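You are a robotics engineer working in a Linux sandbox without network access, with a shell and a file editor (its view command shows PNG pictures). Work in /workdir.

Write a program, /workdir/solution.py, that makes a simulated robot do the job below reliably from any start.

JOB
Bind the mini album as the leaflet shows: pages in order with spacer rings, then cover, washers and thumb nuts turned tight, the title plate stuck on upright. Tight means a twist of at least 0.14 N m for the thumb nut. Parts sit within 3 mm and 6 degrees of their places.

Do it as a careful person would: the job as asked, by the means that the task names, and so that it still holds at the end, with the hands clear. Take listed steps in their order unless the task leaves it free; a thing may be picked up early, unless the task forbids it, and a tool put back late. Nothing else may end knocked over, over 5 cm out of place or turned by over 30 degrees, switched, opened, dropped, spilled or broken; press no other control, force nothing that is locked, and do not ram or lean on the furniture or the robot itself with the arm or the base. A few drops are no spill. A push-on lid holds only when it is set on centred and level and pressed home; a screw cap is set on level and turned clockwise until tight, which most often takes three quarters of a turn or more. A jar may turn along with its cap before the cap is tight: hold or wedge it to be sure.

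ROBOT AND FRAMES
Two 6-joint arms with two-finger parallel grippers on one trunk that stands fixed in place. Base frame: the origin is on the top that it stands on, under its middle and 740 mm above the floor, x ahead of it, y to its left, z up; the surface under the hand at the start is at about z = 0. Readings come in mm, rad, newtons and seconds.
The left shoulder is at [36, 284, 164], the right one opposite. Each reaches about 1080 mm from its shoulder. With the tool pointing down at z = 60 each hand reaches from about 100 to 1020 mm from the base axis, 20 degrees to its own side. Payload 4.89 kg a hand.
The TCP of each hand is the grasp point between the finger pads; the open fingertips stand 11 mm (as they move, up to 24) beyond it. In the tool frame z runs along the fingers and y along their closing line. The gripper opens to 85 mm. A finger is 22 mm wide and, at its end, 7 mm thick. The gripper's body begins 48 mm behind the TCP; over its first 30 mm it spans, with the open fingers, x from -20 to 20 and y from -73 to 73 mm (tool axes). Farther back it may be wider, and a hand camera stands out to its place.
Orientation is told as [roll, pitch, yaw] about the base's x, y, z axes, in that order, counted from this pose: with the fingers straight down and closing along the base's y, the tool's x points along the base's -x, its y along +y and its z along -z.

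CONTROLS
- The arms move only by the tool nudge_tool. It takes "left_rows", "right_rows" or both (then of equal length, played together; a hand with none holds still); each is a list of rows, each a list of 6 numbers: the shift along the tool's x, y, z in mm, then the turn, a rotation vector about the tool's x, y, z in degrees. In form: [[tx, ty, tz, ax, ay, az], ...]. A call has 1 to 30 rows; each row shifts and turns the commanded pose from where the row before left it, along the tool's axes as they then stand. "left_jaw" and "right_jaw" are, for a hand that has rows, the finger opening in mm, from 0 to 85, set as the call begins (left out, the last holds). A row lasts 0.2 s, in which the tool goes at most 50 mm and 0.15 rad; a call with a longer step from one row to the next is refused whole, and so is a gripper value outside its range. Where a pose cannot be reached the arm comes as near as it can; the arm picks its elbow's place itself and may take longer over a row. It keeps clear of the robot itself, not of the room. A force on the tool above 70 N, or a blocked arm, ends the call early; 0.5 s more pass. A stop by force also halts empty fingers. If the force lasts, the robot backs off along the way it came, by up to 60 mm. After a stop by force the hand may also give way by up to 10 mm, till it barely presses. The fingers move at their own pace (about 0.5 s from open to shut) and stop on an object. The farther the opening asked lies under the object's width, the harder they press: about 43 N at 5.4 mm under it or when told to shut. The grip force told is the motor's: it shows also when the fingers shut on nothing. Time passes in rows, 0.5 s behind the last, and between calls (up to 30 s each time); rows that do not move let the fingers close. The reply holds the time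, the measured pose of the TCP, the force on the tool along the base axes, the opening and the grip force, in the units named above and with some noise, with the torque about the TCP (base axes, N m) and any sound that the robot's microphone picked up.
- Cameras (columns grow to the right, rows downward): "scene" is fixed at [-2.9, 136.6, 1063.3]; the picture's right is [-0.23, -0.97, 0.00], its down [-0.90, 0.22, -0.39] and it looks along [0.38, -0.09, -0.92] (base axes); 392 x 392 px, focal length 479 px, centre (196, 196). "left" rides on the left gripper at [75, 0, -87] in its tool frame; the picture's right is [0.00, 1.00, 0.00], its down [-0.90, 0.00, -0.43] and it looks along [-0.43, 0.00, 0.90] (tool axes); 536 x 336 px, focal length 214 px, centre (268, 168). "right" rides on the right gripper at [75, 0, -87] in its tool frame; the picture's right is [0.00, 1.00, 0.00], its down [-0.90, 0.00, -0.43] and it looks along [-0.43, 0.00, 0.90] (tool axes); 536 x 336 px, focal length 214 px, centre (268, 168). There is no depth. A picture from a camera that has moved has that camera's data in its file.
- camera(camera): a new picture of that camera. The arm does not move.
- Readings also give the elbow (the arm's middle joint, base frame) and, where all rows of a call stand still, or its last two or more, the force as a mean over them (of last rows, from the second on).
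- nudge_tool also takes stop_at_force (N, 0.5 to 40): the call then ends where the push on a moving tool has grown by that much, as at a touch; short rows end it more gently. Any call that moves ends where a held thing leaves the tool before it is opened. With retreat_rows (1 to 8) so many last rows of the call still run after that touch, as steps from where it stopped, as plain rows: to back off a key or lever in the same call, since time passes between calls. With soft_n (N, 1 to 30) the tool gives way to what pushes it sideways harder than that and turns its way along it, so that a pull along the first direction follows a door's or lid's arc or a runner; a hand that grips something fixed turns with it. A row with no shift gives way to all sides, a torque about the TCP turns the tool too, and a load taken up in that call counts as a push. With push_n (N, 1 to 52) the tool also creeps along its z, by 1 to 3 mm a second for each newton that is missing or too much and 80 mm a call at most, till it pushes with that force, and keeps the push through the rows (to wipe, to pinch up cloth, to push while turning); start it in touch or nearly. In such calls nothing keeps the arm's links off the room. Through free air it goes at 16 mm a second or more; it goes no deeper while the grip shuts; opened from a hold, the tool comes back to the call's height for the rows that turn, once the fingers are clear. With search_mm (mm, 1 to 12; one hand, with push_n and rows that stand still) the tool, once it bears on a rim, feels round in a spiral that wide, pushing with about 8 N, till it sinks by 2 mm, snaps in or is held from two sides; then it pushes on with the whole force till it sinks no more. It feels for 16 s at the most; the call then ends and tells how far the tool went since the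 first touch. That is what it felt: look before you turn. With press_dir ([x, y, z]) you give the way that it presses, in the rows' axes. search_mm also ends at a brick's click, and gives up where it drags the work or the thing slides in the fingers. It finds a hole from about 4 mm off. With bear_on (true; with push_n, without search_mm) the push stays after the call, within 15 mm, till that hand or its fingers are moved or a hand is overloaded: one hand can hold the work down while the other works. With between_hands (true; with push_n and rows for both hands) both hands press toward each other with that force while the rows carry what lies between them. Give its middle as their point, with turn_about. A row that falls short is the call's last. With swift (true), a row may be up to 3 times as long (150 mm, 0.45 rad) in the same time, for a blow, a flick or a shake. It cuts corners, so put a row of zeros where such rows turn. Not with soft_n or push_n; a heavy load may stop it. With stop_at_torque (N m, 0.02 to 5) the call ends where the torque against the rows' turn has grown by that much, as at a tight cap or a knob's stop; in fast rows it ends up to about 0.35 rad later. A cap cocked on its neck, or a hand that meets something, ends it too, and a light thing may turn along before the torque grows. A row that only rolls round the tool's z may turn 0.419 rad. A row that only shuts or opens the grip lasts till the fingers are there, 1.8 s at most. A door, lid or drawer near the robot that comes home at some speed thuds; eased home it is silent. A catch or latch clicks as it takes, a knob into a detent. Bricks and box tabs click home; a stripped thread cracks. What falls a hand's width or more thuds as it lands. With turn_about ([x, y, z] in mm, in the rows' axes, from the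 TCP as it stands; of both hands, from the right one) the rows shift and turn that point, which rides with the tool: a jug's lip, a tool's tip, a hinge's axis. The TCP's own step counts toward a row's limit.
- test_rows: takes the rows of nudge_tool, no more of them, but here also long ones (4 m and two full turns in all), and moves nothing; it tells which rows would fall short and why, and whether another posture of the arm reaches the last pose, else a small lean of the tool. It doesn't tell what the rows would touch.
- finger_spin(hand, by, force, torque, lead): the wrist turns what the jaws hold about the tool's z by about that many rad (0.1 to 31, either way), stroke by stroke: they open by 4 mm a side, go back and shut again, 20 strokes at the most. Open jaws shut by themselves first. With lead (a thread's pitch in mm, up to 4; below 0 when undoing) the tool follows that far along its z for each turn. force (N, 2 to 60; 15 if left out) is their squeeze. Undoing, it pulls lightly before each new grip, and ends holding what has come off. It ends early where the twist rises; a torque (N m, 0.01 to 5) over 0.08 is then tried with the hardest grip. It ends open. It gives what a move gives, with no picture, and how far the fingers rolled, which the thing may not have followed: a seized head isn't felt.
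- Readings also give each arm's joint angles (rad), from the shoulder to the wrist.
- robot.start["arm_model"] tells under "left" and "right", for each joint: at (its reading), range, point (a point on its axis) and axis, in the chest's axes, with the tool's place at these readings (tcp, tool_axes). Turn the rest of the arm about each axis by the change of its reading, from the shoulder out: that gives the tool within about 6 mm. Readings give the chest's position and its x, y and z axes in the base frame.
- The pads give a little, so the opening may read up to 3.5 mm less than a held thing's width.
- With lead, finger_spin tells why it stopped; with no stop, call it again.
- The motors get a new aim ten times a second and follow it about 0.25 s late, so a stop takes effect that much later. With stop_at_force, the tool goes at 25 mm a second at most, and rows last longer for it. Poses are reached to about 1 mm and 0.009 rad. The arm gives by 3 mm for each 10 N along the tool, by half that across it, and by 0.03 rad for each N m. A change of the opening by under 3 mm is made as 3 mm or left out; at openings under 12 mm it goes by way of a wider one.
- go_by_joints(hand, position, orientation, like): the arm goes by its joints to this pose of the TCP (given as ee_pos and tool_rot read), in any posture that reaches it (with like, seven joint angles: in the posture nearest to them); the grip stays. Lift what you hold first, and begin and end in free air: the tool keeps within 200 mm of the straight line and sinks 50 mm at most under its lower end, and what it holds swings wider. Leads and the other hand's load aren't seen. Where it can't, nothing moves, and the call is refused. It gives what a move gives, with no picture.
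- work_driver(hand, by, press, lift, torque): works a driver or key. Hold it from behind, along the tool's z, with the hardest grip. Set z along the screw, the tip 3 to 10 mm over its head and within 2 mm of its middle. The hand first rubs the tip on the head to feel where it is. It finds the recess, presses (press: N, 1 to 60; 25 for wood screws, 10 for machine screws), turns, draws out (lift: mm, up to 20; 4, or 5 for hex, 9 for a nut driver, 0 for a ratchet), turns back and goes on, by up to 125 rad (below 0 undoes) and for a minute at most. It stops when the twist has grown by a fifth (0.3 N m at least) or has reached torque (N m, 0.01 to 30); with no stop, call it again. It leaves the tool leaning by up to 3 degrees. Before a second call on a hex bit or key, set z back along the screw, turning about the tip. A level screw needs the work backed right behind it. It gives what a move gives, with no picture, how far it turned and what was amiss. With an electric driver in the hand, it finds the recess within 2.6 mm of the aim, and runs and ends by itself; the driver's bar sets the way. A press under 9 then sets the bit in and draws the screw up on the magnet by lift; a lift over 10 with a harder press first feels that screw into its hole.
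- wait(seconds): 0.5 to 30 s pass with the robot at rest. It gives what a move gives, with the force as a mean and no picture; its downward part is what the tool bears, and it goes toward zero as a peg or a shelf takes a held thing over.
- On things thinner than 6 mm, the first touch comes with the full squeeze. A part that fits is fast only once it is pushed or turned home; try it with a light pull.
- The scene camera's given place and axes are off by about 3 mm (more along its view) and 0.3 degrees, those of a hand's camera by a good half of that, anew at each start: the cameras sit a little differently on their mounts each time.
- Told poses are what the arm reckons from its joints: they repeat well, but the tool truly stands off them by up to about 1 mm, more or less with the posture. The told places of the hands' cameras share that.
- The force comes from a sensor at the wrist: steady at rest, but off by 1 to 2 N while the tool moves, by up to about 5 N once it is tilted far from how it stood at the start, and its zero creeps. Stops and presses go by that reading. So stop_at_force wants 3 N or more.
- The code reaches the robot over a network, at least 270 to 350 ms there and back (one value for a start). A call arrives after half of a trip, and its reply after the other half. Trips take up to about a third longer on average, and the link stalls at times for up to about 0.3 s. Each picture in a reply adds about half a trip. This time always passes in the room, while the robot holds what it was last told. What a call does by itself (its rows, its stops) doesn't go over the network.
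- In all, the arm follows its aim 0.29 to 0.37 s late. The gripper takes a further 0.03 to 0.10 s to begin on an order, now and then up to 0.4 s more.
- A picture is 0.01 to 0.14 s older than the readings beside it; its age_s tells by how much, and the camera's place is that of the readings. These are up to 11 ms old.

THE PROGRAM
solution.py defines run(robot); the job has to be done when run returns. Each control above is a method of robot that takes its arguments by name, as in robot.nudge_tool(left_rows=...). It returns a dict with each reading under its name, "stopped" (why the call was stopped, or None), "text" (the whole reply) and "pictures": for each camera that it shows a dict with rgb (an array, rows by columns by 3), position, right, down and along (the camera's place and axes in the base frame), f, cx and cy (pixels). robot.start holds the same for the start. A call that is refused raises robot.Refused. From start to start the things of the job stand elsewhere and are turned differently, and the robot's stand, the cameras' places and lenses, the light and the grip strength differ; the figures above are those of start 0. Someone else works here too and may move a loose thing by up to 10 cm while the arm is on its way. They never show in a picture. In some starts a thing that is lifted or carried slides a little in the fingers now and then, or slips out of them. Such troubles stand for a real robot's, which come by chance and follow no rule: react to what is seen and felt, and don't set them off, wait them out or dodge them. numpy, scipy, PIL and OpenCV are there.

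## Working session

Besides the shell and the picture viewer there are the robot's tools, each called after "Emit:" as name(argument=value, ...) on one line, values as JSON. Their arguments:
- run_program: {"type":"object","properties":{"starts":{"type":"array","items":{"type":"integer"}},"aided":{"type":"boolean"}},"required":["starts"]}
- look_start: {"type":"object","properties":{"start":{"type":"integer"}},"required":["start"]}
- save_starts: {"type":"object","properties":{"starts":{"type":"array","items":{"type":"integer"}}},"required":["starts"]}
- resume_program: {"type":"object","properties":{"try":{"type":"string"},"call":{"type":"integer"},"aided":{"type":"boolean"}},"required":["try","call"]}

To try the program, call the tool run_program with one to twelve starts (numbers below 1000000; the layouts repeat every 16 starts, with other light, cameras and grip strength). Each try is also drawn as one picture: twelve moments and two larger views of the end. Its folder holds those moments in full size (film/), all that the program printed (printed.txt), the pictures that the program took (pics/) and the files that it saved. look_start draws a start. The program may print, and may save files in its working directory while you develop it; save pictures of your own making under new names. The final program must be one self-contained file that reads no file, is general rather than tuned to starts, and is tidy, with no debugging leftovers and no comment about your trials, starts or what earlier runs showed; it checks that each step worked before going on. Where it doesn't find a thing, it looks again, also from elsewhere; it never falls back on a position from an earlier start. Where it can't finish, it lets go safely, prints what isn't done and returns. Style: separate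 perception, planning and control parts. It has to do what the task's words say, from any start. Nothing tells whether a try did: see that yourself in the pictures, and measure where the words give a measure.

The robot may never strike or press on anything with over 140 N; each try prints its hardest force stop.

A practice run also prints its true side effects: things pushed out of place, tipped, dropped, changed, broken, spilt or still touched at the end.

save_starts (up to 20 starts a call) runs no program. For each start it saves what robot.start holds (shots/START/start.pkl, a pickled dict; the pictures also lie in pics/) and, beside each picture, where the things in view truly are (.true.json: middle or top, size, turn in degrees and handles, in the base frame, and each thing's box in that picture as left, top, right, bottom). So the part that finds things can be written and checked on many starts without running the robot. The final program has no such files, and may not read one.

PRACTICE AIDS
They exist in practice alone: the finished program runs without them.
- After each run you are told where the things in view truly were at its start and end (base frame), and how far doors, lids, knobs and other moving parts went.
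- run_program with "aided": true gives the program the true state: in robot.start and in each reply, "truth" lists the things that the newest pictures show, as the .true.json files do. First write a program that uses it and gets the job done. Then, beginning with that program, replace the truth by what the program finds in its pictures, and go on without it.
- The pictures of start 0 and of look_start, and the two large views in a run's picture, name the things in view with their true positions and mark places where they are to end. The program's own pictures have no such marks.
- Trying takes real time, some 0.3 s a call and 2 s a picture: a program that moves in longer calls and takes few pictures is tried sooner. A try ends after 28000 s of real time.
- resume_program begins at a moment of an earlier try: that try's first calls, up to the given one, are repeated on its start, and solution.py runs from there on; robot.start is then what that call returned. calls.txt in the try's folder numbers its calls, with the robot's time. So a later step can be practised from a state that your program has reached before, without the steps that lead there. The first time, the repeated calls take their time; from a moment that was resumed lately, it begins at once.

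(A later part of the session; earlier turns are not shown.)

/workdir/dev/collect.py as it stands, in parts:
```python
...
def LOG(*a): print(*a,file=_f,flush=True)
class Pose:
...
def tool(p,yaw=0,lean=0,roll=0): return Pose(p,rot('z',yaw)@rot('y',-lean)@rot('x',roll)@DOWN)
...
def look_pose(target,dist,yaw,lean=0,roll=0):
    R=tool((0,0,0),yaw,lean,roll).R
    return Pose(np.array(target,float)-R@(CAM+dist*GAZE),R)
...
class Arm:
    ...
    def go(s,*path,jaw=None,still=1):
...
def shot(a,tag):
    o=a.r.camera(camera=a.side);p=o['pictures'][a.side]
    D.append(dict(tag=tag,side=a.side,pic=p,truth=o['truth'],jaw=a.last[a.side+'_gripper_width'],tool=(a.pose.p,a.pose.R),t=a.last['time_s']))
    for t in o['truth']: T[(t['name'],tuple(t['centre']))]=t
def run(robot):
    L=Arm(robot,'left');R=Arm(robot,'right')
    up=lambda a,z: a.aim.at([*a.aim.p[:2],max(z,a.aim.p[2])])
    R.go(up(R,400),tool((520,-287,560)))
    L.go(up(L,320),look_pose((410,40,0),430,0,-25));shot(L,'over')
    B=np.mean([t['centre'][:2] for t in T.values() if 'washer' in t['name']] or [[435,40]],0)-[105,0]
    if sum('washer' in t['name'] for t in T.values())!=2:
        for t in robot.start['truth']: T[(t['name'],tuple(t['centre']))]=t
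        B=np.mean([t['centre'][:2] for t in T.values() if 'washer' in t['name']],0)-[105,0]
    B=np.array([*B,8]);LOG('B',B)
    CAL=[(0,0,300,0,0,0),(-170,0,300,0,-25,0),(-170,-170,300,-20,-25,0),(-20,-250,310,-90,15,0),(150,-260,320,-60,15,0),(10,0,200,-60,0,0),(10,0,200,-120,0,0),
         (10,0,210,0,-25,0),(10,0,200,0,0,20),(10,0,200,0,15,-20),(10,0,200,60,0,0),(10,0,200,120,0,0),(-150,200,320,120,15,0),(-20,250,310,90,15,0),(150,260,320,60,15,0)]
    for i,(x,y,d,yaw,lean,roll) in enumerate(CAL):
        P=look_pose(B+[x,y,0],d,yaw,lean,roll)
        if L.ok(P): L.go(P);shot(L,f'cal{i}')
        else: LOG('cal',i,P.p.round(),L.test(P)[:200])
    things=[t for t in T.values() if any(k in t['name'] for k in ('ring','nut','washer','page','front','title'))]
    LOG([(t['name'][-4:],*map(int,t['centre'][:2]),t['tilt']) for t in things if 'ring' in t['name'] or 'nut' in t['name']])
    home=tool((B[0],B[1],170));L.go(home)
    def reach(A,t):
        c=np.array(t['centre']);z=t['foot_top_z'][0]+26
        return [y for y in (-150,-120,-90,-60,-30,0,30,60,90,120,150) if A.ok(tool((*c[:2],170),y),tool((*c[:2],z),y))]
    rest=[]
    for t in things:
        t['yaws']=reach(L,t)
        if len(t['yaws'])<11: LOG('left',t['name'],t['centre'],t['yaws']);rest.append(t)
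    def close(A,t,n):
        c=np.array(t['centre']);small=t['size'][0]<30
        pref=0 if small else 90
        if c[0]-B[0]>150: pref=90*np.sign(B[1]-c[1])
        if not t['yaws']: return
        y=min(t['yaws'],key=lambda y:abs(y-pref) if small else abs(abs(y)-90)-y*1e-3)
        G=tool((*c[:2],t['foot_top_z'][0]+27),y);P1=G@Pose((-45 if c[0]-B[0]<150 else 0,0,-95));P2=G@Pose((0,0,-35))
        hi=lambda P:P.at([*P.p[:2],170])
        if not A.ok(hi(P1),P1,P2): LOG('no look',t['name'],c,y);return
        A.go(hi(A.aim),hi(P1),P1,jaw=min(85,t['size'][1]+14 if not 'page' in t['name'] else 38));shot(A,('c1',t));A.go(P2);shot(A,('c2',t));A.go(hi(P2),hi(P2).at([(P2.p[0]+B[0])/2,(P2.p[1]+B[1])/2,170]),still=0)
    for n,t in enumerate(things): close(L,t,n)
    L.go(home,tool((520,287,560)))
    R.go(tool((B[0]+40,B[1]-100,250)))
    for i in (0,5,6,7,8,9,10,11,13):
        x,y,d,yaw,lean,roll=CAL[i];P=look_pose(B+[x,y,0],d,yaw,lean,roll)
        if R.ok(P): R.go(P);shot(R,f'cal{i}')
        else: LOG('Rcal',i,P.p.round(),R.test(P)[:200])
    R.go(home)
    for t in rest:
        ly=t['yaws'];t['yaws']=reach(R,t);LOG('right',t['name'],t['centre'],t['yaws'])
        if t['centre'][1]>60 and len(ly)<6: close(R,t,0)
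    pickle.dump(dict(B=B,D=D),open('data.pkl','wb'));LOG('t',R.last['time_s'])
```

Emit:
run_program(starts=[2,13], aided=true)

```text
start 2: the program ran to its end; ended at 350 s after 489 calls; force stops 0; side effects: pressed on cork board with the arm or base; picture: runs/014_start2/film.png
truly, at the start (base frame, mm): album page middle [320.0, -170.0, 21.0], turned -90.0 degrees; spacer ring middle [208.0, -84.0, 12.0], turned 87.0 degrees; spacer ring middle [217.0, 39.0, 12.0], turned -77.0 degrees; album page middle [215.0, 340.0, 21.0], turned -90.0 degrees; spacer ring middle [142.0, 93.0, 12.0], turned 106.0 degrees; album page middle [420.0, 340.0, 21.0], turned -90.0 degrees; spacer ring middle [360.0, -8.0, 12.0], turned 126.0 degrees; spacer ring middle [56.0, 158.0, 4.0], turned 90.0 degrees; album page middle [215.0, -170.0, 21.0], turned -90.0 degrees; spacer ring middle [309.0, 286.0, 12.0], turned -108.0 degrees; spacer ring middle [215.0, 170.0, 12.0], turned -32.0 degrees; album front cover middle [421.0, -170.0, 18.0], turned -90.0 degrees; title plate middle [320.0, 340.0, 19.0], turned -90.0 degrees; flower washer middle [410.0, 210.0, 18.0], turned -90.0 degrees; flower washer middle [410.0, -40.0, 18.0], turned -90.0 degrees; thumb nut middle [393.0, 248.0, 14.0], turned -95.0 degrees
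truly, at the end (base frame, mm): album page middle [320.0, -170.0, 21.0], turned -90.0 degrees; spacer ring middle [208.0, -84.0, 12.0], turned 87.0 degrees; spacer ring middle [217.0, 39.0, 12.0], turned -77.0 degrees; album page middle [215.0, 340.0, 21.0], turned -90.0 degrees; spacer ring middle [142.0, 93.0, 12.0], turned 106.0 degrees; album page middle [420.0, 340.0, 21.0], turned -90.0 degrees; spacer ring middle [360.0, -8.0, 12.0], turned 126.0 degrees; spacer ring middle [56.0, 158.0, 4.0], turned 90.0 degrees; album page middle [215.0, -170.0, 21.0], turned -90.0 degrees; spacer ring middle [309.0, 286.0, 12.0], turned -108.0 degrees; spacer ring middle [215.0, 170.0, 12.0], turned -32.0 degrees; album front cover middle [421.0, -170.0, 18.0], turned -90.0 degrees; title plate middle [320.0, 340.0, 19.0], turned -90.0 degrees; flower washer middle [410.0, 210.0, 18.0], turned -90.0 degrees; flower washer middle [410.0, -40.0, 18.0], turned -90.0 degrees; thumb nut middle [393.0, 248.0, 14.0], turned -95.0 degrees

start 13: the program ran to its end; ended at 406 s after 495 calls; force stops 0; side effects: none; picture: runs/014_start13/film.png
truly, at the start (base frame, mm): album page middle [370.0, -270.0, 21.0], turned -90.0 degrees; spacer ring middle [257.0, 153.0, 12.0], turned 63.0 degrees; album page middle [265.0, 240.0, 21.0], turned -90.0 degrees; spacer ring middle [205.0, 198.0, 12.0], turned -176.0 degrees; spacer ring middle [139.0, 52.0, 4.0], turned 50.0 degrees; album page middle [470.0, 240.0, 21.0], turned -90.0 degrees; spacer ring middle [322.0, 308.0, 12.0], turned -13.0 degrees; album page middle [265.0, -270.0, 21.0], turned -90.0 degrees; spacer ring middle [352.0, 88.0, 12.0], turned 78.0 degrees; spacer ring middle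 [390.0, -140.0, 12.0], turned 11.0 degrees; album front cover middle [471.0, -270.0, 18.0], turned -90.0 degrees; title plate middle [370.0, 240.0, 19.0], turned -90.0 degrees; flower washer middle [460.0, 110.0, 18.0], turned -90.0 degrees; flower washer middle [460.0, -140.0, 18.0], turned -90.0 degrees; thumb nut middle [429.0, 153.0, 14.0], turned 67.0 degrees; thumb nut middle [544.0, 228.0, 6.0], turned -174.0 degrees
truly, at the end (base frame, mm): album page middle [370.0, -270.0, 21.0], turned -90.0 degrees; spacer ring middle [257.0, 153.0, 12.0], turned 63.0 degrees; album page middle [265.0, 240.0, 21.0], turned -90.0 degrees; spacer ring middle [205.0, 198.0, 12.0], turned -176.0 degrees; spacer ring middle [166.0, 131.0, 4.0], turned 52.0 degrees; album page middle [470.0, 240.0, 21.0], turned -90.0 degrees; spacer ring middle [322.0, 308.0, 12.0], turned -13.0 degrees; spacer ring middle [354.0, -139.0, 12.0], turned 28.0 degrees; album page middle [265.0, -270.0, 21.0], turned -90.0 degrees; spacer ring middle [352.0, 88.0, 12.0], turned 78.0 degrees; spacer ring middle [390.0, -140.0, 12.0], turned 11.0 degrees; album front cover middle [471.0, -270.0, 18.0], turned -90.0 degrees; title plate middle [370.0, 240.0, 19.0], turned -90.0 degrees; flower washer middle [460.0, 110.0, 18.0], turned -90.0 degrees; flower washer middle [460.0, -140.0, 18.0], turned -90.0 degrees; thumb nut middle [429.0, 153.0, 14.0], turned 67.0 degrees
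```

```bash
cd /workdir; cat runs/014_start2/log.txt runs/014_start13/log.txt | cut -c1-260
```

```text
RESYNC left [567.  40. 301.] [-22.4  60.   16.8] [-0.006 -0.09   0.003] ['the left wrist leant on something, up to 217 N', 'hardest press of base, trunk or arm so far: 197 N', 'stops so far: 1', 'stopped in row 10 (left hand): the arm was blocked; the commande
B [305.  85.   8.]
[('ring', 208, -84, 0), ('ring', 217, 39, 0), ('ring', 142, 93, 0), ('ring', 360, -8, 0), ('ring', 56, 158, 0), ('ring', 309, 286, 0), ('ring', 215, 170, 0), (' nut', 393, 248, 0), ('ring', 150, -204, 0)]
left album page [320.0, -170.0, 21.0] [-150, -120, -90, -60, -30, 0, 30, 60, 90, 120]
left spacer ring [208.0, -84.0, 12.0] [-150, -120, -90, -60, -30, 0, 30, 60, 90]
left spacer ring [217.0, 39.0, 12.0] [-150, -120, -90, -60, -30, 0, 30, 60, 90, 120]
left album page [215.0, 340.0, 21.0] []
left spacer ring [142.0, 93.0, 12.0] [-150, -120, -90, -60, -30, 0, 30, 60, 90, 120]
left spacer ring [360.0, -8.0, 12.0] [-150, -120, -90, -60, -30, 0, 30, 60, 90, 120]
left spacer ring [56.0, 158.0, 4.0] [-150, -120, -90, -60, -30, 0, 30, 60, 90]
left album page [215.0, -170.0, 21.0] [-150, -120, -90, -60, -30, 0, 30, 60, 90]
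left spacer ring [215.0, 170.0, 12.0] [-150, -120, -90, -60, -30, 0, 30, 60, 90, 120]
left album front cover [421.0, -170.0, 18.0] [-150, -120, -90, -60, -30, 0, 30, 60, 90, 120]
left flower washer [410.0, -40.0, 18.0] [-150, -120, -90, -60, -30, 0, 30, 60, 90, 120]
left spacer ring [150.0, -204.0, 12.0] []
right album page [320.0, -170.0, 21.0] [-150, -120, -90, -60, -30, 0, 30, 60, 90, 120, 150]
right spacer ring [208.0, -84.0, 12.0] [-120, -90, -60, -30, 0, 30, 60, 90, 120, 150]
right spacer ring [217.0, 39.0, 12.0] [-120, -90, -60, -30, 0, 30, 60, 90, 120, 150]
right album page [215.0, 340.0, 21.0] [-90, -60, 60, 90, 120, 150]
no look album page [215. 340.  21.] 90
right spacer ring [142.0, 93.0, 12.0] [-90, -60, -30, 0, 30, 60, 90, 120, 150]
right spacer ring [360.0, -8.0, 12.0] [-120, -90, -60, -30, 0, 30, 60, 90, 120, 150]
right spacer ring [56.0, 158.0, 4.0] []
right album page [215.0, -170.0, 21.0] [-120, -90, -60, -30, 0, 30, 60, 90, 120, 150]
right spacer ring [215.0, 170.0, 12.0] [-90, -60, -30, 0, 30, 60, 90, 120, 150]
right album front cover [421.0, -170.0, 18.0] [-150, -120, -90, -60, -30, 0, 30, 60, 90, 120, 150]
right flower washer [410.0, -40.0, 18.0] [-120, -90, -60, -30, 0, 30, 60, 90, 120, 150]
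right spacer ring [150.0, -204.0, 12.0] []
t 303.9
B [355. -15.   8.]
[('ring', 257, 153, 0), ('ring', 205, 198, 0), ('ring', 139, 52, 0), ('ring', 322, 308, 0), ('ring', 354, -139, 0), ('ring', 352, 88, 0), ('ring', 390, -140, 0), (' nut', 429, 153, 0), ('ring', 101, 77, 0), (' nut', 544, 228, 0)]
left album page [370.0, -270.0, 21.0] [-150, -120, -90, -60, -30, 0, 30, 60, 90, 120]
left spacer ring [257.0, 153.0, 12.0] [-150, -120, -90, -60, -30, 0, 30, 60, 90, 120]
left spacer ring [139.0, 52.0, 4.0] [-150, -120, -90, -60, -30, 0, 30, 60, 90]
left spacer ring [354.0, -139.0, 12.0] [-150, -120, -90, -60, -30, 0, 30, 60, 90, 120]
left album page [265.0, -270.0, 21.0] [-150, -120, -90, -60, -30, 0, 30, 60, 90]
left spacer ring [352.0, 88.0, 12.0] [-150, -120, -90, -60, -30, 0, 30, 60, 90, 120]
left spacer ring [390.0, -140.0, 12.0] [-150, -120, -90, -60, -30, 0, 30, 60, 90, 120]
left album front cover [471.0, -270.0, 18.0] [-150, -120, -90, -60, -30, 0, 30, 60, 90, 120]
left flower washer [460.0, -140.0, 18.0] [-150, -120, -90, -60, -30, 0, 30, 60, 90, 120]
left spacer ring [101.0, 77.0, 4.0] [-150, -120, -90, -60, -30, 0, 30, 60, 90]
right album page [370.0, -270.0, 21.0] [-150, -120, -90, -60, -30, 0, 30, 60, 90, 120, 150]
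right spacer ring [257.0, 153.0, 12.0] [-90, -60, -30, 0, 30, 60, 90, 120, 150]
right spacer ring [139.0, 52.0, 4.0] [-90, -60, -30, 0, 30, 60, 90, 120, 150]
right spacer ring [354.0, -139.0, 12.0] [-150, -120, -90, -60, -30, 0, 30, 60, 90, 120, 150]
right album page [265.0, -270.0, 21.0] [-150, -120, -90, -60, -30, 0, 30, 60, 90, 120, 150]
right spacer ring [352.0, 88.0, 12.0] [-120, -90, -60, -30, 0, 30, 60, 90, 120, 150]
right spacer ring [390.0, -140.0, 12.0] [-150, -120, -90, -60, -30, 0, 30, 60, 90, 120, 150]
right album front cover [471.0, -270.0, 18.0] [-150, -120, -90, -60, -30, 0, 30, 60, 90, 120, 150]
right flower washer [460.0, -140.0, 18.0] [-150, -120, -90, -60, -30, 0, 30, 60, 90, 120, 150]
right spacer ring [101.0, 77.0, 4.0] [-90, -60, -30, 0, 30, 60, 90, 120, 150]
t 359.5
```

View /workdir/runs/014_start2/film.png

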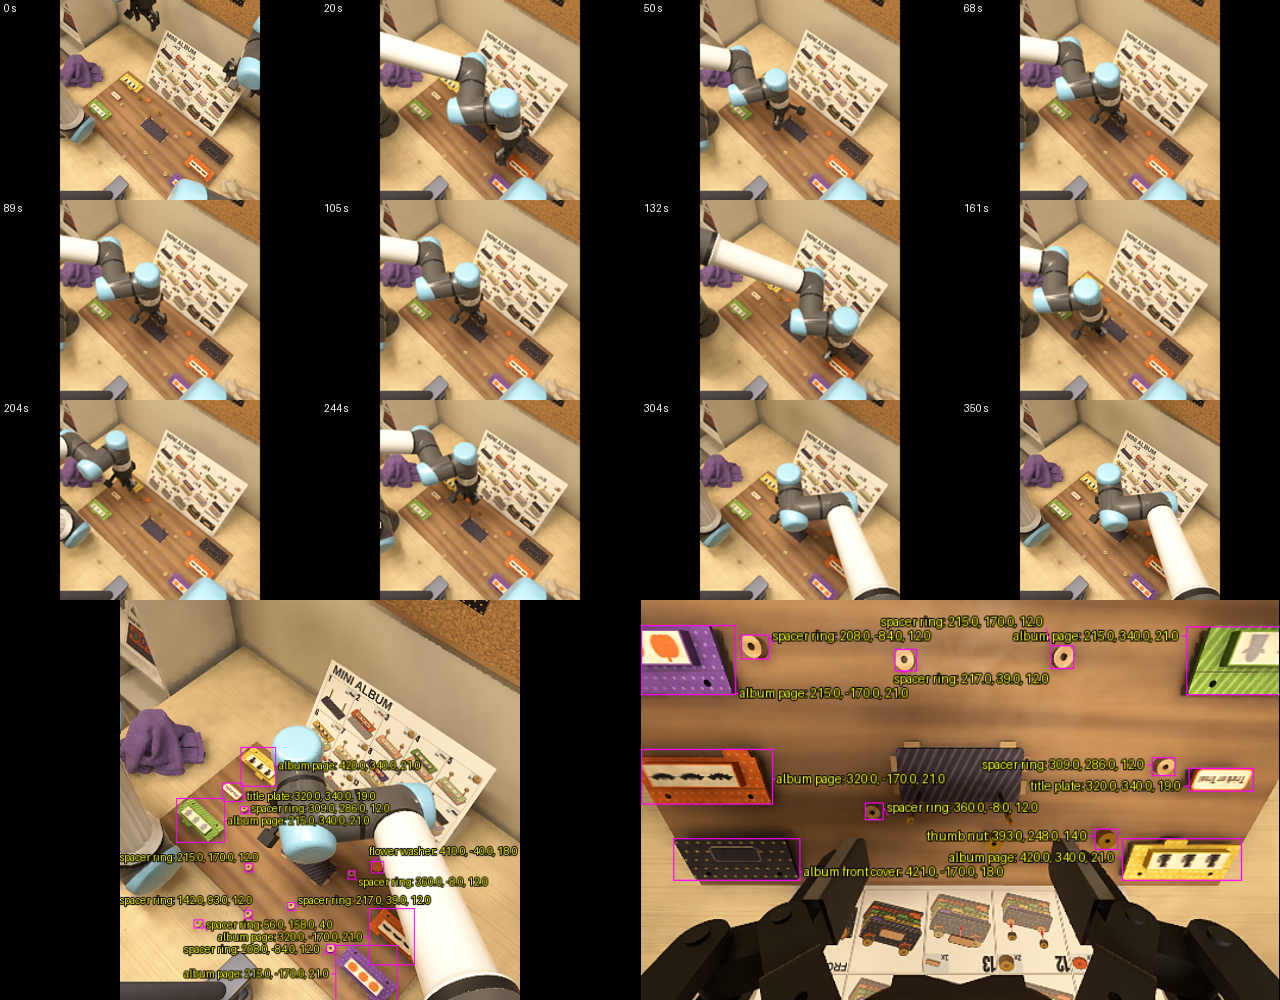

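```bash
cd /workdir; python3 - <<'E'
s=open('dev/collect.py').read()
s=s.replace("R.go(up(R,400),tool((520,-287,560)))","R.go(up(R,400),park(-1,0))")
s=s.replace("L.go(up(L,320),look_pose((410,40,0),430,0,-25));shot(L,'over')","L.go(up(L,320),tool((380,40,320)));shot(L,'over')")
s=s.replace("def run(robot):","""def park(sg,j):
    c,s=np.cos(np.radians(j)),np.sin(np.radians(j))
    return tool((60+430*c-133*s,sg*(420-430*s-133*c),600),-sg*j)
def run(robot):""")
s=s.replace("if len(t['yaws'])<11: LOG","if len(t['yaws'])<7: LOG")
s=s.replace("""    L.go(home,tool((520,287,560)))
""","""    L.go(home)
    if rest:
        for j in (25,45):
            R.go(park(-1,j))
            for t in rest: LOG('left/B',j,t['name'],t['centre'],reach(L,t))
        R.go(park(-1,0))
    L.go(park(1,0))
""")
s=s.replace("""    pickle.dump(dict""","""    if rest:
        R.go(home)
        for j in (25,45):
            L.go(park(1,j))
            for t in rest: LOG('right/B',j,t['name'],t['centre'],reach(R,t))
    pickle.dump(dict""")
s=s.replace("P1=G@Pose((-45 if c[0]-B[0]<150 else 0,0,-95))","P1=G@Pose((-45 if c[0]-B[0]<150 and A.side=='left' else 0,0,-95))")
s=s.replace("    L.go(home)\n    if rest","    L.go(home)\n    if rest")
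s=s.replace("    def reach(A,t):","""    for yaw,dx,z in ((0,45,120),(0,20,100),(90,15,120)): L.go(tool((B[0]+dx,B[1]+(40 if yaw else 0),z),yaw));shot(L,'album')
    L.go(home)
    def reach(A,t):""")
open('dev/collect.py','w').write(s)
E
cp dev/collect.py solution.py
```

```text
(no output)
```

Emit:
run_program(starts=[18,1,3,5,6,7,9,10,11,12,14,15], aided=true)

```text
start 18: the program ran to its end; ended at 381 s after 503 calls; force stops 0; side effects: none; picture: runs/015_start18/film.png
truly, at the start (base frame, mm): album page middle [320.0, -170.0, 21.0], turned -90.0 degrees; album page middle [215.0, 340.0, 21.0], turned -90.0 degrees; album page middle [420.0, 340.0, 21.0], turned -90.0 degrees; album page middle [215.0, -170.0, 21.0], turned -90.0 degrees; album front cover middle [421.0, -170.0, 18.0], turned -90.0 degrees; title plate middle [320.0, 340.0, 19.0], turned -90.0 degrees; flower washer middle [410.0, 210.0, 18.0], turned -90.0 degrees; flower washer middle [410.0, -40.0, 18.0], turned -90.0 degrees; thumb nut middle [393.0, 248.0, 14.0], turned -95.0 degrees; thumb nut middle [397.0, 123.0, 14.0], turned -84.0 degrees; album leaflet middle [566.0, 85.0, 133.0], turned -90.0 degrees
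truly, at the end (base frame, mm): album page middle [320.0, -170.0, 21.0], turned -90.0 degrees; spacer ring middle [208.0, -84.0, 12.0], turned 87.0 degrees; spacer ring middle [217.0, 39.0, 12.0], turned -77.0 degrees; album page middle [215.0, 340.0, 21.0], turned -90.0 degrees; album page middle [420.0, 340.0, 21.0], turned -90.0 degrees; spacer ring middle [360.0, -8.0, 12.0], turned 126.0 degrees; spacer ring middle [56.0, 158.0, 4.0], turned 90.0 degrees; album page middle [215.0, -170.0, 21.0], turned -90.0 degrees; spacer ring middle [309.0, 286.0, 12.0], turned -108.0 degrees; spacer ring middle [215.0, 170.0, 12.0], turned -32.0 degrees; album front cover middle [421.0, -170.0, 18.0], turned -90.0 degrees; title plate middle [320.0, 340.0, 19.0], turned -90.0 degrees; flower washer middle [410.0, 210.0, 18.0], turned -90.0 degrees; flower washer middle [410.0, -40.0, 18.0], turned -90.0 degrees; thumb nut middle [393.0, 248.0, 14.0], turned -95.0 degrees; thumb nut middle [397.0, 123.0, 14.0], turned -84.0 degrees

start 1: the program ran to its end; ended at 393 s after 475 calls; force stops 0; side effects: none; picture: runs/015_start1/film.png
truly, at the start (base frame, mm): album page middle [370.0, -170.0, 21.0], turned -90.0 degrees; spacer ring middle [555.0, 414.0, 4.0], turned -50.0 degrees; spacer ring middle [362.0, 205.0, 12.0], turned 8.0 degrees; album page middle [265.0, 340.0, 21.0], turned -90.0 degrees; spacer ring middle [265.0, 83.0, 12.0], turned 166.0 degrees; spacer ring middle [194.0, -242.0, 12.0], turned -54.0 degrees; album page middle [470.0, 340.0, 21.0], turned -90.0 degrees; spacer ring middle [334.0, -73.0, 12.0], turned -128.0 degrees; spacer ring middle [158.0, -25.0, 4.0], turned -15.0 degrees; album page middle [265.0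, -170.0, 21.0], turned -90.0 degrees; spacer ring middle [116.0, 177.0, 4.0], turned 142.0 degrees; spacer ring middle [401.0, -25.0, 12.0], turned 82.0 degrees; album front cover middle [471.0, -170.0, 18.0], turned -90.0 degrees; title plate middle [370.0, 340.0, 19.0], turned -90.0 degrees; flower washer middle [460.0, 210.0, 18.0], turned -90.0 degrees; flower washer middle [460.0, -40.0, 18.0], turned -90.0 degrees
truly, at the end (base frame, mm): album page middle [370.0, -170.0, 21.0], turned -90.0 degrees; spacer ring middle [555.0, 414.0, 4.0], turned -50.0 degrees; spacer ring middle [362.0, 205.0, 12.0], turned 8.0 degrees; album page middle [265.0, 340.0, 21.0], turned -90.0 degrees; spacer ring middle [265.0, 83.0, 12.0], turned 166.0 degrees; spacer ring middle [194.0, -242.0, 12.0], turned -54.0 degrees; album page middle [470.0, 340.0, 21.0], turned -90.0 degrees; spacer ring middle [334.0, -73.0, 12.0], turned -128.0 degrees; spacer ring middle [158.0, -25.0, 4.0], turned -15.0 degrees; album page middle [265.0, -170.0, 21.0], turned -90.0 degrees; spacer ring middle [116.0, 177.0, 4.0], turned 142.0 degrees; spacer ring middle [401.0, -25.0, 12.0], turned 82.0 degrees; album front cover middle [471.0, -170.0, 18.0], turned -90.0 degrees; title plate middle [370.0, 340.0, 19.0], turned -90.0 degrees; flower washer middle [460.0, 210.0, 18.0], turned -90.0 degrees; flower washer middle [460.0, -40.0, 18.0], turned -90.0 degrees

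start 3: the program ran to its end; ended at 352 s after 475 calls; force stops 0; side effects: none; picture: runs/015_start3/film.png
truly, at the start (base frame, mm): album page middle [320.0, -220.0, 21.0], turned -90.0 degrees; spacer ring middle [93.0, -49.0, 4.0], turned -85.0 degrees; spacer ring middle [267.0, -189.0, 12.0], turned -94.0 degrees; album page middle [215.0, 290.0, 21.0], turned -90.0 degrees; spacer ring middle [112.0, 153.0, 4.0], turned -44.0 degrees; spacer ring middle [288.0, -107.0, 12.0], turned 1.0 degrees; album page middle [420.0, 290.0, 21.0], turned -90.0 degrees; spacer ring middle [167.0, -4.0, 12.0], turned 115.0 degrees; spacer ring middle [88.0, 112.0, 4.0], turned -123.0 degrees; album page middle [215.0, -220.0, 21.0], turned -90.0 degrees; spacer ring middle [224.0, -9.0, 12.0], turned -177.0 degrees; spacer ring middle [308.0, 206.0, 12.0], turned -14.0 degrees; album front cover middle [421.0, -220.0, 18.0], turned -90.0 degrees; title plate middle [320.0, 290.0, 19.0], turned -90.0 degrees; flower washer middle [410.0, 160.0, 18.0], turned -90.0 degrees; flower washer middle [410.0, -90.0, 18.0], turned -90.0 degrees
truly, at the end (base frame, mm): album page middle [320.0, -220.0, 21.0], turned -90.0 degrees; spacer ring middle [93.0, -49.0, 4.0], turned -85.0 degrees; spacer ring middle [267.0, -189.0, 12.0], turned -94.0 degrees; album page middle [215.0, 290.0, 21.0], turned -90.0 degrees; spacer ring middle [112.0, 153.0, 4.0], turned -44.0 degrees; spacer ring middle [288.0, -107.0, 12.0], turned 1.0 degrees; album page middle [420.0, 290.0, 21.0], turned -90.0 degrees; spacer ring middle [167.0, -4.0, 12.0], turned 115.0 degrees; spacer ring middle [88.0, 112.0, 4.0], turned -123.0 degrees; album page middle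 [215.0, -220.0, 21.0], turned -90.0 degrees; spacer ring middle [224.0, -9.0, 12.0], turned -177.0 degrees; spacer ring middle [308.0, 206.0, 12.0], turned -14.0 degrees; album front cover middle [421.0, -220.0, 18.0], turned -90.0 degrees; title plate middle [320.0, 290.0, 19.0], turned -90.0 degrees; flower washer middle [410.0, 160.0, 18.0], turned -90.0 degrees; flower washer middle [410.0, -90.0, 18.0], turned -90.0 degrees

start 5: the program ran to its end; ended at 427 s after 590 calls; force stops 0; side effects: none; picture: runs/015_start5/film.png
truly, at the start (base frame, mm): album page middle [320.0, -170.0, 21.0], turned -90.0 degrees; spacer ring middle [157.0, -136.0, 12.0], turned -83.0 degrees; spacer ring middle [132.0, 219.0, 8.0], turned 158.0 degrees; album page middle [215.0, 340.0, 21.0], turned -90.0 degrees; spacer ring middle [267.0, 297.0, 12.0], turned -49.0 degrees; album page middle [420.0, 340.0, 21.0], turned -90.0 degrees; spacer ring middle [147.0, 98.0, 12.0], turned -32.0 degrees; spacer ring middle [295.0, 219.0, 12.0], turned 102.0 degrees; album page middle [215.0, -170.0, 21.0], turned -90.0 degrees; spacer ring middle [259.0, 184.0, 12.0], turned 178.0 degrees; spacer ring middle [183.0, -72.0, 12.0], turned -43.0 degrees; album front cover middle [421.0, -170.0, 18.0], turned -90.0 degrees; title plate middle [320.0, 340.0, 19.0], turned -90.0 degrees; flower washer middle [410.0, 210.0, 18.0], turned -90.0 degrees; flower washer middle [410.0, -40.0, 18.0], turned -90.0 degrees; thumb nut middle [420.0, 145.0, 14.0], turned -90.0 degrees
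truly, at the end (base frame, mm): album page middle [320.0, -170.0, 21.0], turned -90.0 degrees; spacer ring middle [157.0, -136.0, 12.0], turned -83.0 degrees; spacer ring middle [132.0, 219.0, 8.0], turned 158.0 degrees; album page middle [215.0, 340.0, 21.0], turned -90.0 degrees; spacer ring middle [156.0, 312.0, 12.0], turned -101.0 degrees; spacer ring middle [267.0, 297.0, 12.0], turned -49.0 degrees; album page middle [420.0, 340.0, 21.0], turned -90.0 degrees; spacer ring middle [147.0, 98.0, 12.0], turned -32.0 degrees; spacer ring middle [295.0, 219.0, 12.0], turned 102.0 degrees; album page middle [215.0, -170.0, 21.0], turned -90.0 degrees; spacer ring middle [259.0, 184.0, 12.0], turned 178.0 degrees; spacer ring middle [183.0, -72.0, 12.0], turned -43.0 degrees; album front cover middle [421.0, -170.0, 18.0], turned -90.0 degrees; title plate middle [320.0, 340.0, 19.0], turned -90.0 degrees; flower washer middle [410.0, 210.0, 18.0], turned -90.0 degrees; flower washer middle [410.0, -40.0, 18.0], turned -90.0 degrees

start 6: the program ran to its end; ended at 379 s after 454 calls; force stops 0; side effects: none; picture: runs/015_start6/film.png
truly, at the start (base frame, mm): album page middle [370.0, -220.0, 21.0], turned -90.0 degrees; album page middle [265.0, 290.0, 21.0], turned -90.0 degrees; album page middle [470.0, 290.0, 21.0], turned -90.0 degrees; spacer ring middle [424.0, -37.0, 12.0], turned 150.0 degrees; spacer ring middle [393.0, 121.0, 12.0], turned 162.0 degrees; album page middle [265.0, -220.0, 21.0], turned -90.0 degrees; album front cover middle [471.0, -220.0, 18.0], turned -90.0 degrees; title plate middle [370.0, 290.0, 19.0], turned -90.0 degrees; flower washer middle [460.0, 160.0, 18.0], turned -90.0 degrees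; flower washer middle [460.0, -90.0, 18.0], turned -90.0 degrees; thumb nut middle [470.0, 95.0, 14.0], turned -90.0 degrees; album leaflet middle [616.0, 35.0, 133.0], turned -90.0 degrees; cotton napkin middle [354.0, -438.0, 23.0], its own corners [[360.0, -448.0, 1.0], [314.0, -535.0, 1.0], [379.0, -464.0, 1.0], [401.0, -316.0, 1.0]], 21% lying open; album back cover middle [370.0, 35.0, 40.0], turned -90.0 degrees; album project board middle [355.0, 35.0, 8.0], turned -90.0 degrees
truly, at the end (base frame, mm): album page middle [370.0, -220.0, 21.0], turned -90.0 degrees; spacer ring middle [286.0, 35.0, 12.0], turned -72.0 degrees; spacer ring middle [202.0, -203.0, 12.0], turned 80.0 degrees; album page middle [265.0, 290.0, 21.0], turned -90.0 degrees; spacer ring middle [117.0, 123.0, 4.0], turned 16.0 degrees; album page middle [470.0, 290.0, 21.0], turned -90.0 degrees; spacer ring middle [424.0, -37.0, 12.0], turned 150.0 degrees; spacer ring middle [393.0, 121.0, 12.0], turned 162.0 degrees; album page middle [265.0, -220.0, 21.0], turned -90.0 degrees; spacer ring middle [183.0, 81.0, 8.0], turned 6.0 degrees; spacer ring middle [338.0, 209.0, 12.0], turned -175.0 degrees; album front cover middle [471.0, -220.0, 18.0], turned -90.0 degrees; title plate middle [370.0, 290.0, 19.0], turned -90.0 degrees; thumb nut middle [470.0, 95.0, 14.0], turned -90.0 degrees; thumb nut middle [147.0, -65.0, 6.0], turned 15.0 degrees; album back cover middle [370.0, 35.0, 40.0], turned -90.0 degrees

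start 7: the program ran to its end; ended at 307 s after 359 calls; force stops 0; side effects: none; picture: runs/015_start7/film.png
truly, at the start (base frame, mm): album page middle [370.0, -270.0, 21.0], turned -90.0 degrees; spacer ring middle [280.0, -105.0, 12.0], turned 92.0 degrees; spacer ring middle [198.0, -89.0, 12.0], turned -112.0 degrees; album page middle [265.0, 240.0, 21.0], turned -90.0 degrees; spacer ring middle [414.0, 250.0, 12.0], turned 118.0 degrees; spacer ring middle [282.0, -13.0, 12.0], turned 85.0 degrees; album page middle [470.0, 240.0, 21.0], turned -90.0 degrees; spacer ring middle [426.0, 340.0, 4.0], turned -175.0 degrees; spacer ring middle [289.0, -66.0, 12.0], turned -109.0 degrees; album page middle [265.0, -270.0, 21.0], turned -90.0 degrees; spacer ring middle [327.0, 339.0, 4.0], turned 91.0 degrees; spacer ring middle [341.0, 84.0, 12.0], turned 81.0 degrees; album front cover middle [471.0, -270.0, 18.0], turned -90.0 degrees; title plate middle [370.0, 240.0, 19.0], turned -90.0 degrees; flower washer middle [460.0, 110.0, 18.0], turned -90.0 degrees; flower washer middle [460.0, -140.0, 18.0], turned -90.0 degrees
truly, at the end (base frame, mm): album page middle [370.0, -270.0, 21.0], turned -90.0 degrees; spacer ring middle [280.0, -105.0, 12.0], turned 92.0 degrees; spacer ring middle [198.0, -89.0, 12.0], turned -112.0 degrees; album page middle [265.0, 240.0, 21.0], turned -90.0 degrees; spacer ring middle [414.0, 250.0, 12.0], turned 118.0 degrees; spacer ring middle [282.0, -13.0, 12.0], turned 85.0 degrees; album page middle [470.0, 240.0, 21.0], turned -90.0 degrees; spacer ring middle [426.0, 340.0, 4.0], turned -175.0 degrees; spacer ring middle [289.0, -66.0, 12.0], turned -109.0 degrees; album page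 middle [265.0, -270.0, 21.0], turned -90.0 degrees; spacer ring middle [327.0, 339.0, 4.0], turned 91.0 degrees; spacer ring middle [341.0, 84.0, 12.0], turned 81.0 degrees; album front cover middle [471.0, -270.0, 18.0], turned -90.0 degrees; title plate middle [370.0, 240.0, 19.0], turned -90.0 degrees; flower washer middle [460.0, 110.0, 18.0], turned -90.0 degrees; flower washer middle [460.0, -140.0, 18.0], turned -90.0 degrees

start 9: the program ran to its end; ended at 366 s after 454 calls; force stops 0; side effects: none; picture: runs/015_start9/film.png
truly, at the start (base frame, mm): album page middle [320.0, -220.0, 21.0], turned -90.0 degrees; spacer ring middle [338.0, -106.0, 12.0], turned -132.0 degrees; album page middle [215.0, 290.0, 21.0], turned -90.0 degrees; spacer ring middle [202.0, 202.0, 12.0], turned -124.0 degrees; album page middle [420.0, 290.0, 21.0], turned -90.0 degrees; spacer ring middle [273.0, -102.0, 12.0], turned -175.0 degrees; spacer ring middle [121.0, -37.0, 4.0], turned 74.0 degrees; album page middle [215.0, -220.0, 21.0], turned -90.0 degrees; spacer ring middle [523.0, 329.0, 4.0], turned -119.0 degrees; spacer ring middle [294.0, 237.0, 12.0], turned 35.0 degrees; album front cover middle [421.0, -220.0, 18.0], turned -90.0 degrees; title plate middle [320.0, 290.0, 19.0], turned -90.0 degrees; flower washer middle [410.0, 160.0, 18.0], turned -90.0 degrees; flower washer middle [410.0, -90.0, 18.0], turned -90.0 degrees; thumb nut middle [420.0, 95.0, 14.0], turned -90.0 degrees; thumb nut middle [500.0, -223.0, 6.0], turned -163.0 degrees
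truly, at the end (base frame, mm): album page middle [320.0, -220.0, 21.0], turned -90.0 degrees; spacer ring middle [338.0, -106.0, 12.0], turned -132.0 degrees; spacer ring middle [131.0, 28.0, 8.0], turned -90.0 degrees; album page middle [215.0, 290.0, 21.0], turned -90.0 degrees; spacer ring middle [202.0, 202.0, 12.0], turned -124.0 degrees; spacer ring middle [172.0, 35.0, 12.0], turned -47.0 degrees; album page middle [420.0, 290.0, 21.0], turned -90.0 degrees; spacer ring middle [273.0, -102.0, 12.0], turned -175.0 degrees; spacer ring middle [121.0, -37.0, 4.0], turned 74.0 degrees; album page middle [215.0, -220.0, 21.0], turned -90.0 degrees; spacer ring middle [523.0, 329.0, 4.0], turned -119.0 degrees; spacer ring middle [294.0, 237.0, 12.0], turned 35.0 degrees; album front cover middle [421.0, -220.0, 18.0], turned -90.0 degrees; title plate middle [320.0, 290.0, 19.0], turned -90.0 degrees; flower washer middle [410.0, 160.0, 18.0], turned -90.0 degrees; flower washer middle [410.0, -90.0, 18.0], turned -90.0 degrees

start 10: the program ran to its end; ended at 392 s after 503 calls; force stops 0; side effects: none; picture: runs/015_start10/film.png
truly, at the start (base frame, mm): album page middle [370.0, -170.0, 21.0], turned -90.0 degrees; album page middle [265.0, 340.0, 21.0], turned -90.0 degrees; spacer ring middle [390.0, -80.0, 12.0], turned 72.0 degrees; album page middle [470.0, 340.0, 21.0], turned -90.0 degrees; album page middle [265.0, -170.0, 21.0], turned -90.0 degrees; album front cover middle [471.0, -170.0, 18.0], turned -90.0 degrees; title plate middle [370.0, 340.0, 19.0], turned -90.0 degrees; flower washer middle [460.0, 210.0, 18.0], turned -90.0 degrees; flower washer middle [460.0, -40.0, 18.0], turned -90.0 degrees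; thumb nut middle [470.0, 145.0, 14.0], turned -90.0 degrees; thumb nut middle [273.0, -76.0, 14.0], turned 144.0 degrees; album leaflet middle [616.0, 85.0, 133.0], turned -90.0 degrees; cotton napkin middle [354.0, -388.0, 23.0], its own corners [[360.0, -398.0, 1.0], [314.0, -485.0, 1.0], [379.0, -414.0, 1.0], [401.0, -266.0, 1.0]], 21% lying open; album back cover middle [370.0, 85.0, 40.0], turned -90.0 degrees; album project board middle [355.0, 85.0, 8.0], turned -90.0 degrees
truly, at the end (base frame, mm): album page middle [370.0, -170.0, 21.0], turned -90.0 degrees; spacer ring middle [175.0, -15.0, 4.0], turned -7.0 degrees; spacer ring middle [200.0, 131.0, 12.0], turned 75.0 degrees; album page middle [265.0, 340.0, 21.0], turned -90.0 degrees; spacer ring middle [390.0, -80.0, 12.0], turned 72.0 degrees; spacer ring middle [274.0, 31.0, 12.0], turned -16.0 degrees; album page middle [470.0, 340.0, 21.0], turned -90.0 degrees; spacer ring middle [368.0, 262.0, 12.0], turned -67.0 degrees; album page middle [265.0, -170.0, 21.0], turned -90.0 degrees; spacer ring middle [210.0, 79.0, 12.0], turned 86.0 degrees; spacer ring middle [233.0, 119.0, 12.0], turned 168.0 degrees; album front cover middle [471.0, -170.0, 18.0], turned -90.0 degrees; title plate middle [370.0, 340.0, 19.0], turned -90.0 degrees; flower washer middle [460.0, 210.0, 18.0], turned -90.0 degrees; flower washer middle [460.0, -40.0, 18.0], turned -90.0 degrees; thumb nut middle [273.0, -76.0, 14.0], turned 144.0 degrees

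start 11: the program ran to its end; ended at 342 s after 437 calls; force stops 0; side effects: none; picture: runs/015_start11/film.png
truly, at the start (base frame, mm): album page middle [320.0, -220.0, 21.0], turned -90.0 degrees; spacer ring middle [317.0, -62.0, 12.0], turned -75.0 degrees; album page middle [215.0, 290.0, 21.0], turned -90.0 degrees; spacer ring middle [236.0, 192.0, 12.0], turned 95.0 degrees; spacer ring middle [337.0, -108.0, 12.0], turned -15.0 degrees; album page middle [420.0, 290.0, 21.0], turned -90.0 degrees; spacer ring middle [298.0, 202.0, 12.0], turned -96.0 degrees; spacer ring middle [492.0, -221.0, 4.0], turned -17.0 degrees; album page middle [215.0, -220.0, 21.0], turned -90.0 degrees; spacer ring middle [153.0, -57.0, 12.0], turned 118.0 degrees; spacer ring middle [346.0, 124.0, 12.0], turned 26.0 degrees; album front cover middle [421.0, -220.0, 18.0], turned -90.0 degrees; title plate middle [320.0, 290.0, 19.0], turned -90.0 degrees; flower washer middle [410.0, 160.0, 18.0], turned -90.0 degrees; flower washer middle [410.0, -90.0, 18.0], turned -90.0 degrees; thumb nut middle [420.0, 95.0, 14.0], turned -90.0 degrees
truly, at the end (base frame, mm): album page middle [320.0, -220.0, 21.0], turned -90.0 degrees; spacer ring middle [146.0, 193.0, 12.0], turned -17.0 degrees; spacer ring middle [317.0, -62.0, 12.0], turned -75.0 degrees; album page middle [215.0, 290.0, 21.0], turned -90.0 degrees; spacer ring middle [236.0, 192.0, 12.0], turned 95.0 degrees; spacer ring middle [337.0, -108.0, 12.0], turned -15.0 degrees; album page middle [420.0, 290.0, 21.0], turned -90.0 degrees; spacer ring middle [298.0, 202.0, 12.0], turned -96.0 degrees; spacer ring middle [492.0, -221.0, 4.0], turned -17.0 degrees; album page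 middle [215.0, -220.0, 21.0], turned -90.0 degrees; spacer ring middle [153.0, -57.0, 12.0], turned 118.0 degrees; spacer ring middle [346.0, 124.0, 12.0], turned 26.0 degrees; album front cover middle [421.0, -220.0, 18.0], turned -90.0 degrees; title plate middle [320.0, 290.0, 19.0], turned -90.0 degrees; flower washer middle [410.0, 160.0, 18.0], turned -90.0 degrees; flower washer middle [410.0, -90.0, 18.0], turned -90.0 degrees

start 12: the program ran to its end; ended at 373 s after 454 calls; force stops 0; side effects: none; picture: runs/015_start12/film.png
truly, at the start (base frame, mm): album page middle [320.0, -170.0, 21.0], turned -90.0 degrees; spacer ring middle [395.0, 20.0, 12.0], turned -35.0 degrees; album page middle [215.0, 340.0, 21.0], turned -90.0 degrees; album page middle [420.0, 340.0, 21.0], turned -90.0 degrees; album page middle [215.0, -170.0, 21.0], turned -90.0 degrees; album front cover middle [421.0, -170.0, 18.0], turned -90.0 degrees; title plate middle [320.0, 340.0, 19.0], turned -90.0 degrees; flower washer middle [410.0, 210.0, 18.0], turned -90.0 degrees; flower washer middle [410.0, -40.0, 18.0], turned -90.0 degrees; thumb nut middle [420.0, 145.0, 14.0], turned -90.0 degrees; album leaflet middle [566.0, 85.0, 133.0], turned -90.0 degrees; purple t-shirt middle [283.0, 579.0, 32.0], its own corners (two of the hem, then the upper outer ends) [[204.0, 575.0, 1.0], [276.0, 583.0, 1.0], [332.0, 481.0, 1.0], [228.0, 656.0, 1.0]], the middle of its top edge [367.0, 557.0, 5.0], 20% lying open; album back cover middle [320.0, 85.0, 40.0], turned -90.0 degrees; album project board middle [305.0, 85.0, 8.0], turned -90.0 degrees
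truly, at the end (base frame, mm): album page middle [320.0, -170.0, 21.0], turned -90.0 degrees; spacer ring middle [395.0, 20.0, 12.0], turned -35.0 degrees; spacer ring middle [281.0, -43.0, 12.0], turned 116.0 degrees; album page middle [215.0, 340.0, 21.0], turned -90.0 degrees; spacer ring middle [298.0, 289.0, 12.0], turned 45.0 degrees; spacer ring middle [253.0, -79.0, 12.0], turned 57.0 degrees; album page middle [420.0, 340.0, 21.0], turned -90.0 degrees; spacer ring middle [184.0, 80.0, 12.0], turned 98.0 degrees; spacer ring middle [365.0, 242.0, 12.0], turned 162.0 degrees; album page middle [215.0, -170.0, 21.0], turned -90.0 degrees; spacer ring middle [231.0, 49.0, 12.0], turned -127.0 degrees; spacer ring middle [149.0, 177.0, 12.0], turned -132.0 degrees; album front cover middle [421.0, -170.0, 18.0], turned -90.0 degrees; title plate middle [320.0, 340.0, 19.0], turned -90.0 degrees; flower washer middle [410.0, 210.0, 18.0], turned -90.0 degrees; flower washer middle [410.0, -40.0, 18.0], turned -90.0 degrees

start 14: the program ran to its end; ended at 375 s after 558 calls; force stops 0; side effects: none; picture: runs/015_start14/film.png
truly, at the start (base frame, mm): album page middle [320.0, -170.0, 21.0], turned -90.0 degrees; spacer ring middle [262.0, 176.0, 12.0], turned -121.0 degrees; album page middle [215.0, 340.0, 21.0], turned -90.0 degrees; spacer ring middle [339.0, -80.0, 12.0], turned -57.0 degrees; spacer ring middle [301.0, -13.0, 12.0], turned -23.0 degrees; album page middle [420.0, 340.0, 21.0], turned -90.0 degrees; spacer ring middle [258.0, 11.0, 12.0], turned -109.0 degrees; spacer ring middle [207.0, 86.0, 12.0], turned 122.0 degrees; spacer ring middle [526.0, -171.0, 4.0], turned -147.0 degrees; album front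 cover middle [421.0, -170.0, 18.0], turned -90.0 degrees; title plate middle [320.0, 340.0, 19.0], turned -90.0 degrees; flower washer middle [410.0, 210.0, 18.0], turned -90.0 degrees; flower washer middle [410.0, -40.0, 18.0], turned -90.0 degrees; thumb nut middle [371.0, 187.0, 14.0], turned -19.0 degrees; thumb nut middle [280.0, 264.0, 14.0], turned 84.0 degrees; album leaflet middle [566.0, 85.0, 133.0], turned -90.0 degrees
truly, at the end (base frame, mm): album page middle [320.0, -170.0, 21.0], turned -90.0 degrees; spacer ring middle [262.0, 176.0, 12.0], turned -121.0 degrees; spacer ring middle [97.0, 23.0, 4.0], turned 7.0 degrees; album page middle [215.0, 340.0, 21.0], turned -90.0 degrees; spacer ring middle [339.0, -80.0, 12.0], turned -57.0 degrees; spacer ring middle [301.0, -13.0, 12.0], turned -23.0 degrees; album page middle [420.0, 340.0, 21.0], turned -90.0 degrees; spacer ring middle [258.0, 11.0, 12.0], turned -109.0 degrees; album page middle [215.0, -170.0, 21.0], turned -90.0 degrees; spacer ring middle [207.0, 86.0, 12.0], turned 122.0 degrees; spacer ring middle [526.0, -171.0, 4.0], turned -147.0 degrees; album front cover middle [421.0, -170.0, 18.0], turned -90.0 degrees; title plate middle [320.0, 340.0, 19.0], turned -90.0 degrees; flower washer middle [410.0, 210.0, 18.0], turned -90.0 degrees; flower washer middle [410.0, -40.0, 18.0], turned -90.0 degrees; thumb nut middle [371.0, 187.0, 14.0], turned -19.0 degrees

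start 15: the program ran to its end; ended at 394 s after 518 calls; force stops 0; side effects: none; picture: runs/015_start15/film.png
truly, at the start (base frame, mm): album page middle [370.0, -170.0, 21.0], turned -90.0 degrees; spacer ring middle [342.0, -32.0, 12.0], turned -31.0 degrees; spacer ring middle [319.0, 331.0, 12.0], turned -145.0 degrees; album page middle [265.0, 340.0, 21.0], turned -90.0 degrees; spacer ring middle [376.0, 173.0, 12.0], turned -121.0 degrees; spacer ring middle [352.0, 238.0, 12.0], turned -139.0 degrees; album page middle [470.0, 340.0, 21.0], turned -90.0 degrees; spacer ring middle [209.0, 210.0, 12.0], turned 51.0 degrees; spacer ring middle [185.0, 276.0, 8.0], turned -161.0 degrees; album page middle [265.0, -170.0, 21.0], turned -90.0 degrees; spacer ring middle [117.0, 181.0, 4.0], turned -28.0 degrees; spacer ring middle [144.0, 7.0, 4.0], turned -129.0 degrees; album front cover middle [471.0, -170.0, 18.0], turned -90.0 degrees; title plate middle [370.0, 340.0, 19.0], turned -90.0 degrees; flower washer middle [460.0, 210.0, 18.0], turned -90.0 degrees; flower washer middle [460.0, -40.0, 18.0], turned -90.0 degrees
truly, at the end (base frame, mm): album page middle [370.0, -170.0, 21.0], turned -90.0 degrees; spacer ring middle [342.0, -32.0, 12.0], turned -31.0 degrees; spacer ring middle [319.0, 331.0, 12.0], turned -145.0 degrees; album page middle [265.0, 340.0, 21.0], turned -90.0 degrees; spacer ring middle [376.0, 173.0, 12.0], turned -121.0 degrees; spacer ring middle [352.0, 238.0, 12.0], turned -139.0 degrees; album page middle [470.0, 340.0, 21.0], turned -90.0 degrees; spacer ring middle [209.0, 210.0, 12.0], turned 51.0 degrees; spacer ring middle [185.0, 276.0, 8.0], turned -161.0 degrees; album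 page middle [265.0, -170.0, 21.0], turned -90.0 degrees; spacer ring middle [117.0, 181.0, 4.0], turned -28.0 degrees; spacer ring middle [144.0, 7.0, 4.0], turned -129.0 degrees; album front cover middle [471.0, -170.0, 18.0], turned -90.0 degrees; title plate middle [370.0, 340.0, 19.0], turned -90.0 degrees; flower washer middle [460.0, 210.0, 18.0], turned -90.0 degrees; flower washer middle [460.0, -40.0, 18.0], turned -90.0 degrees
```

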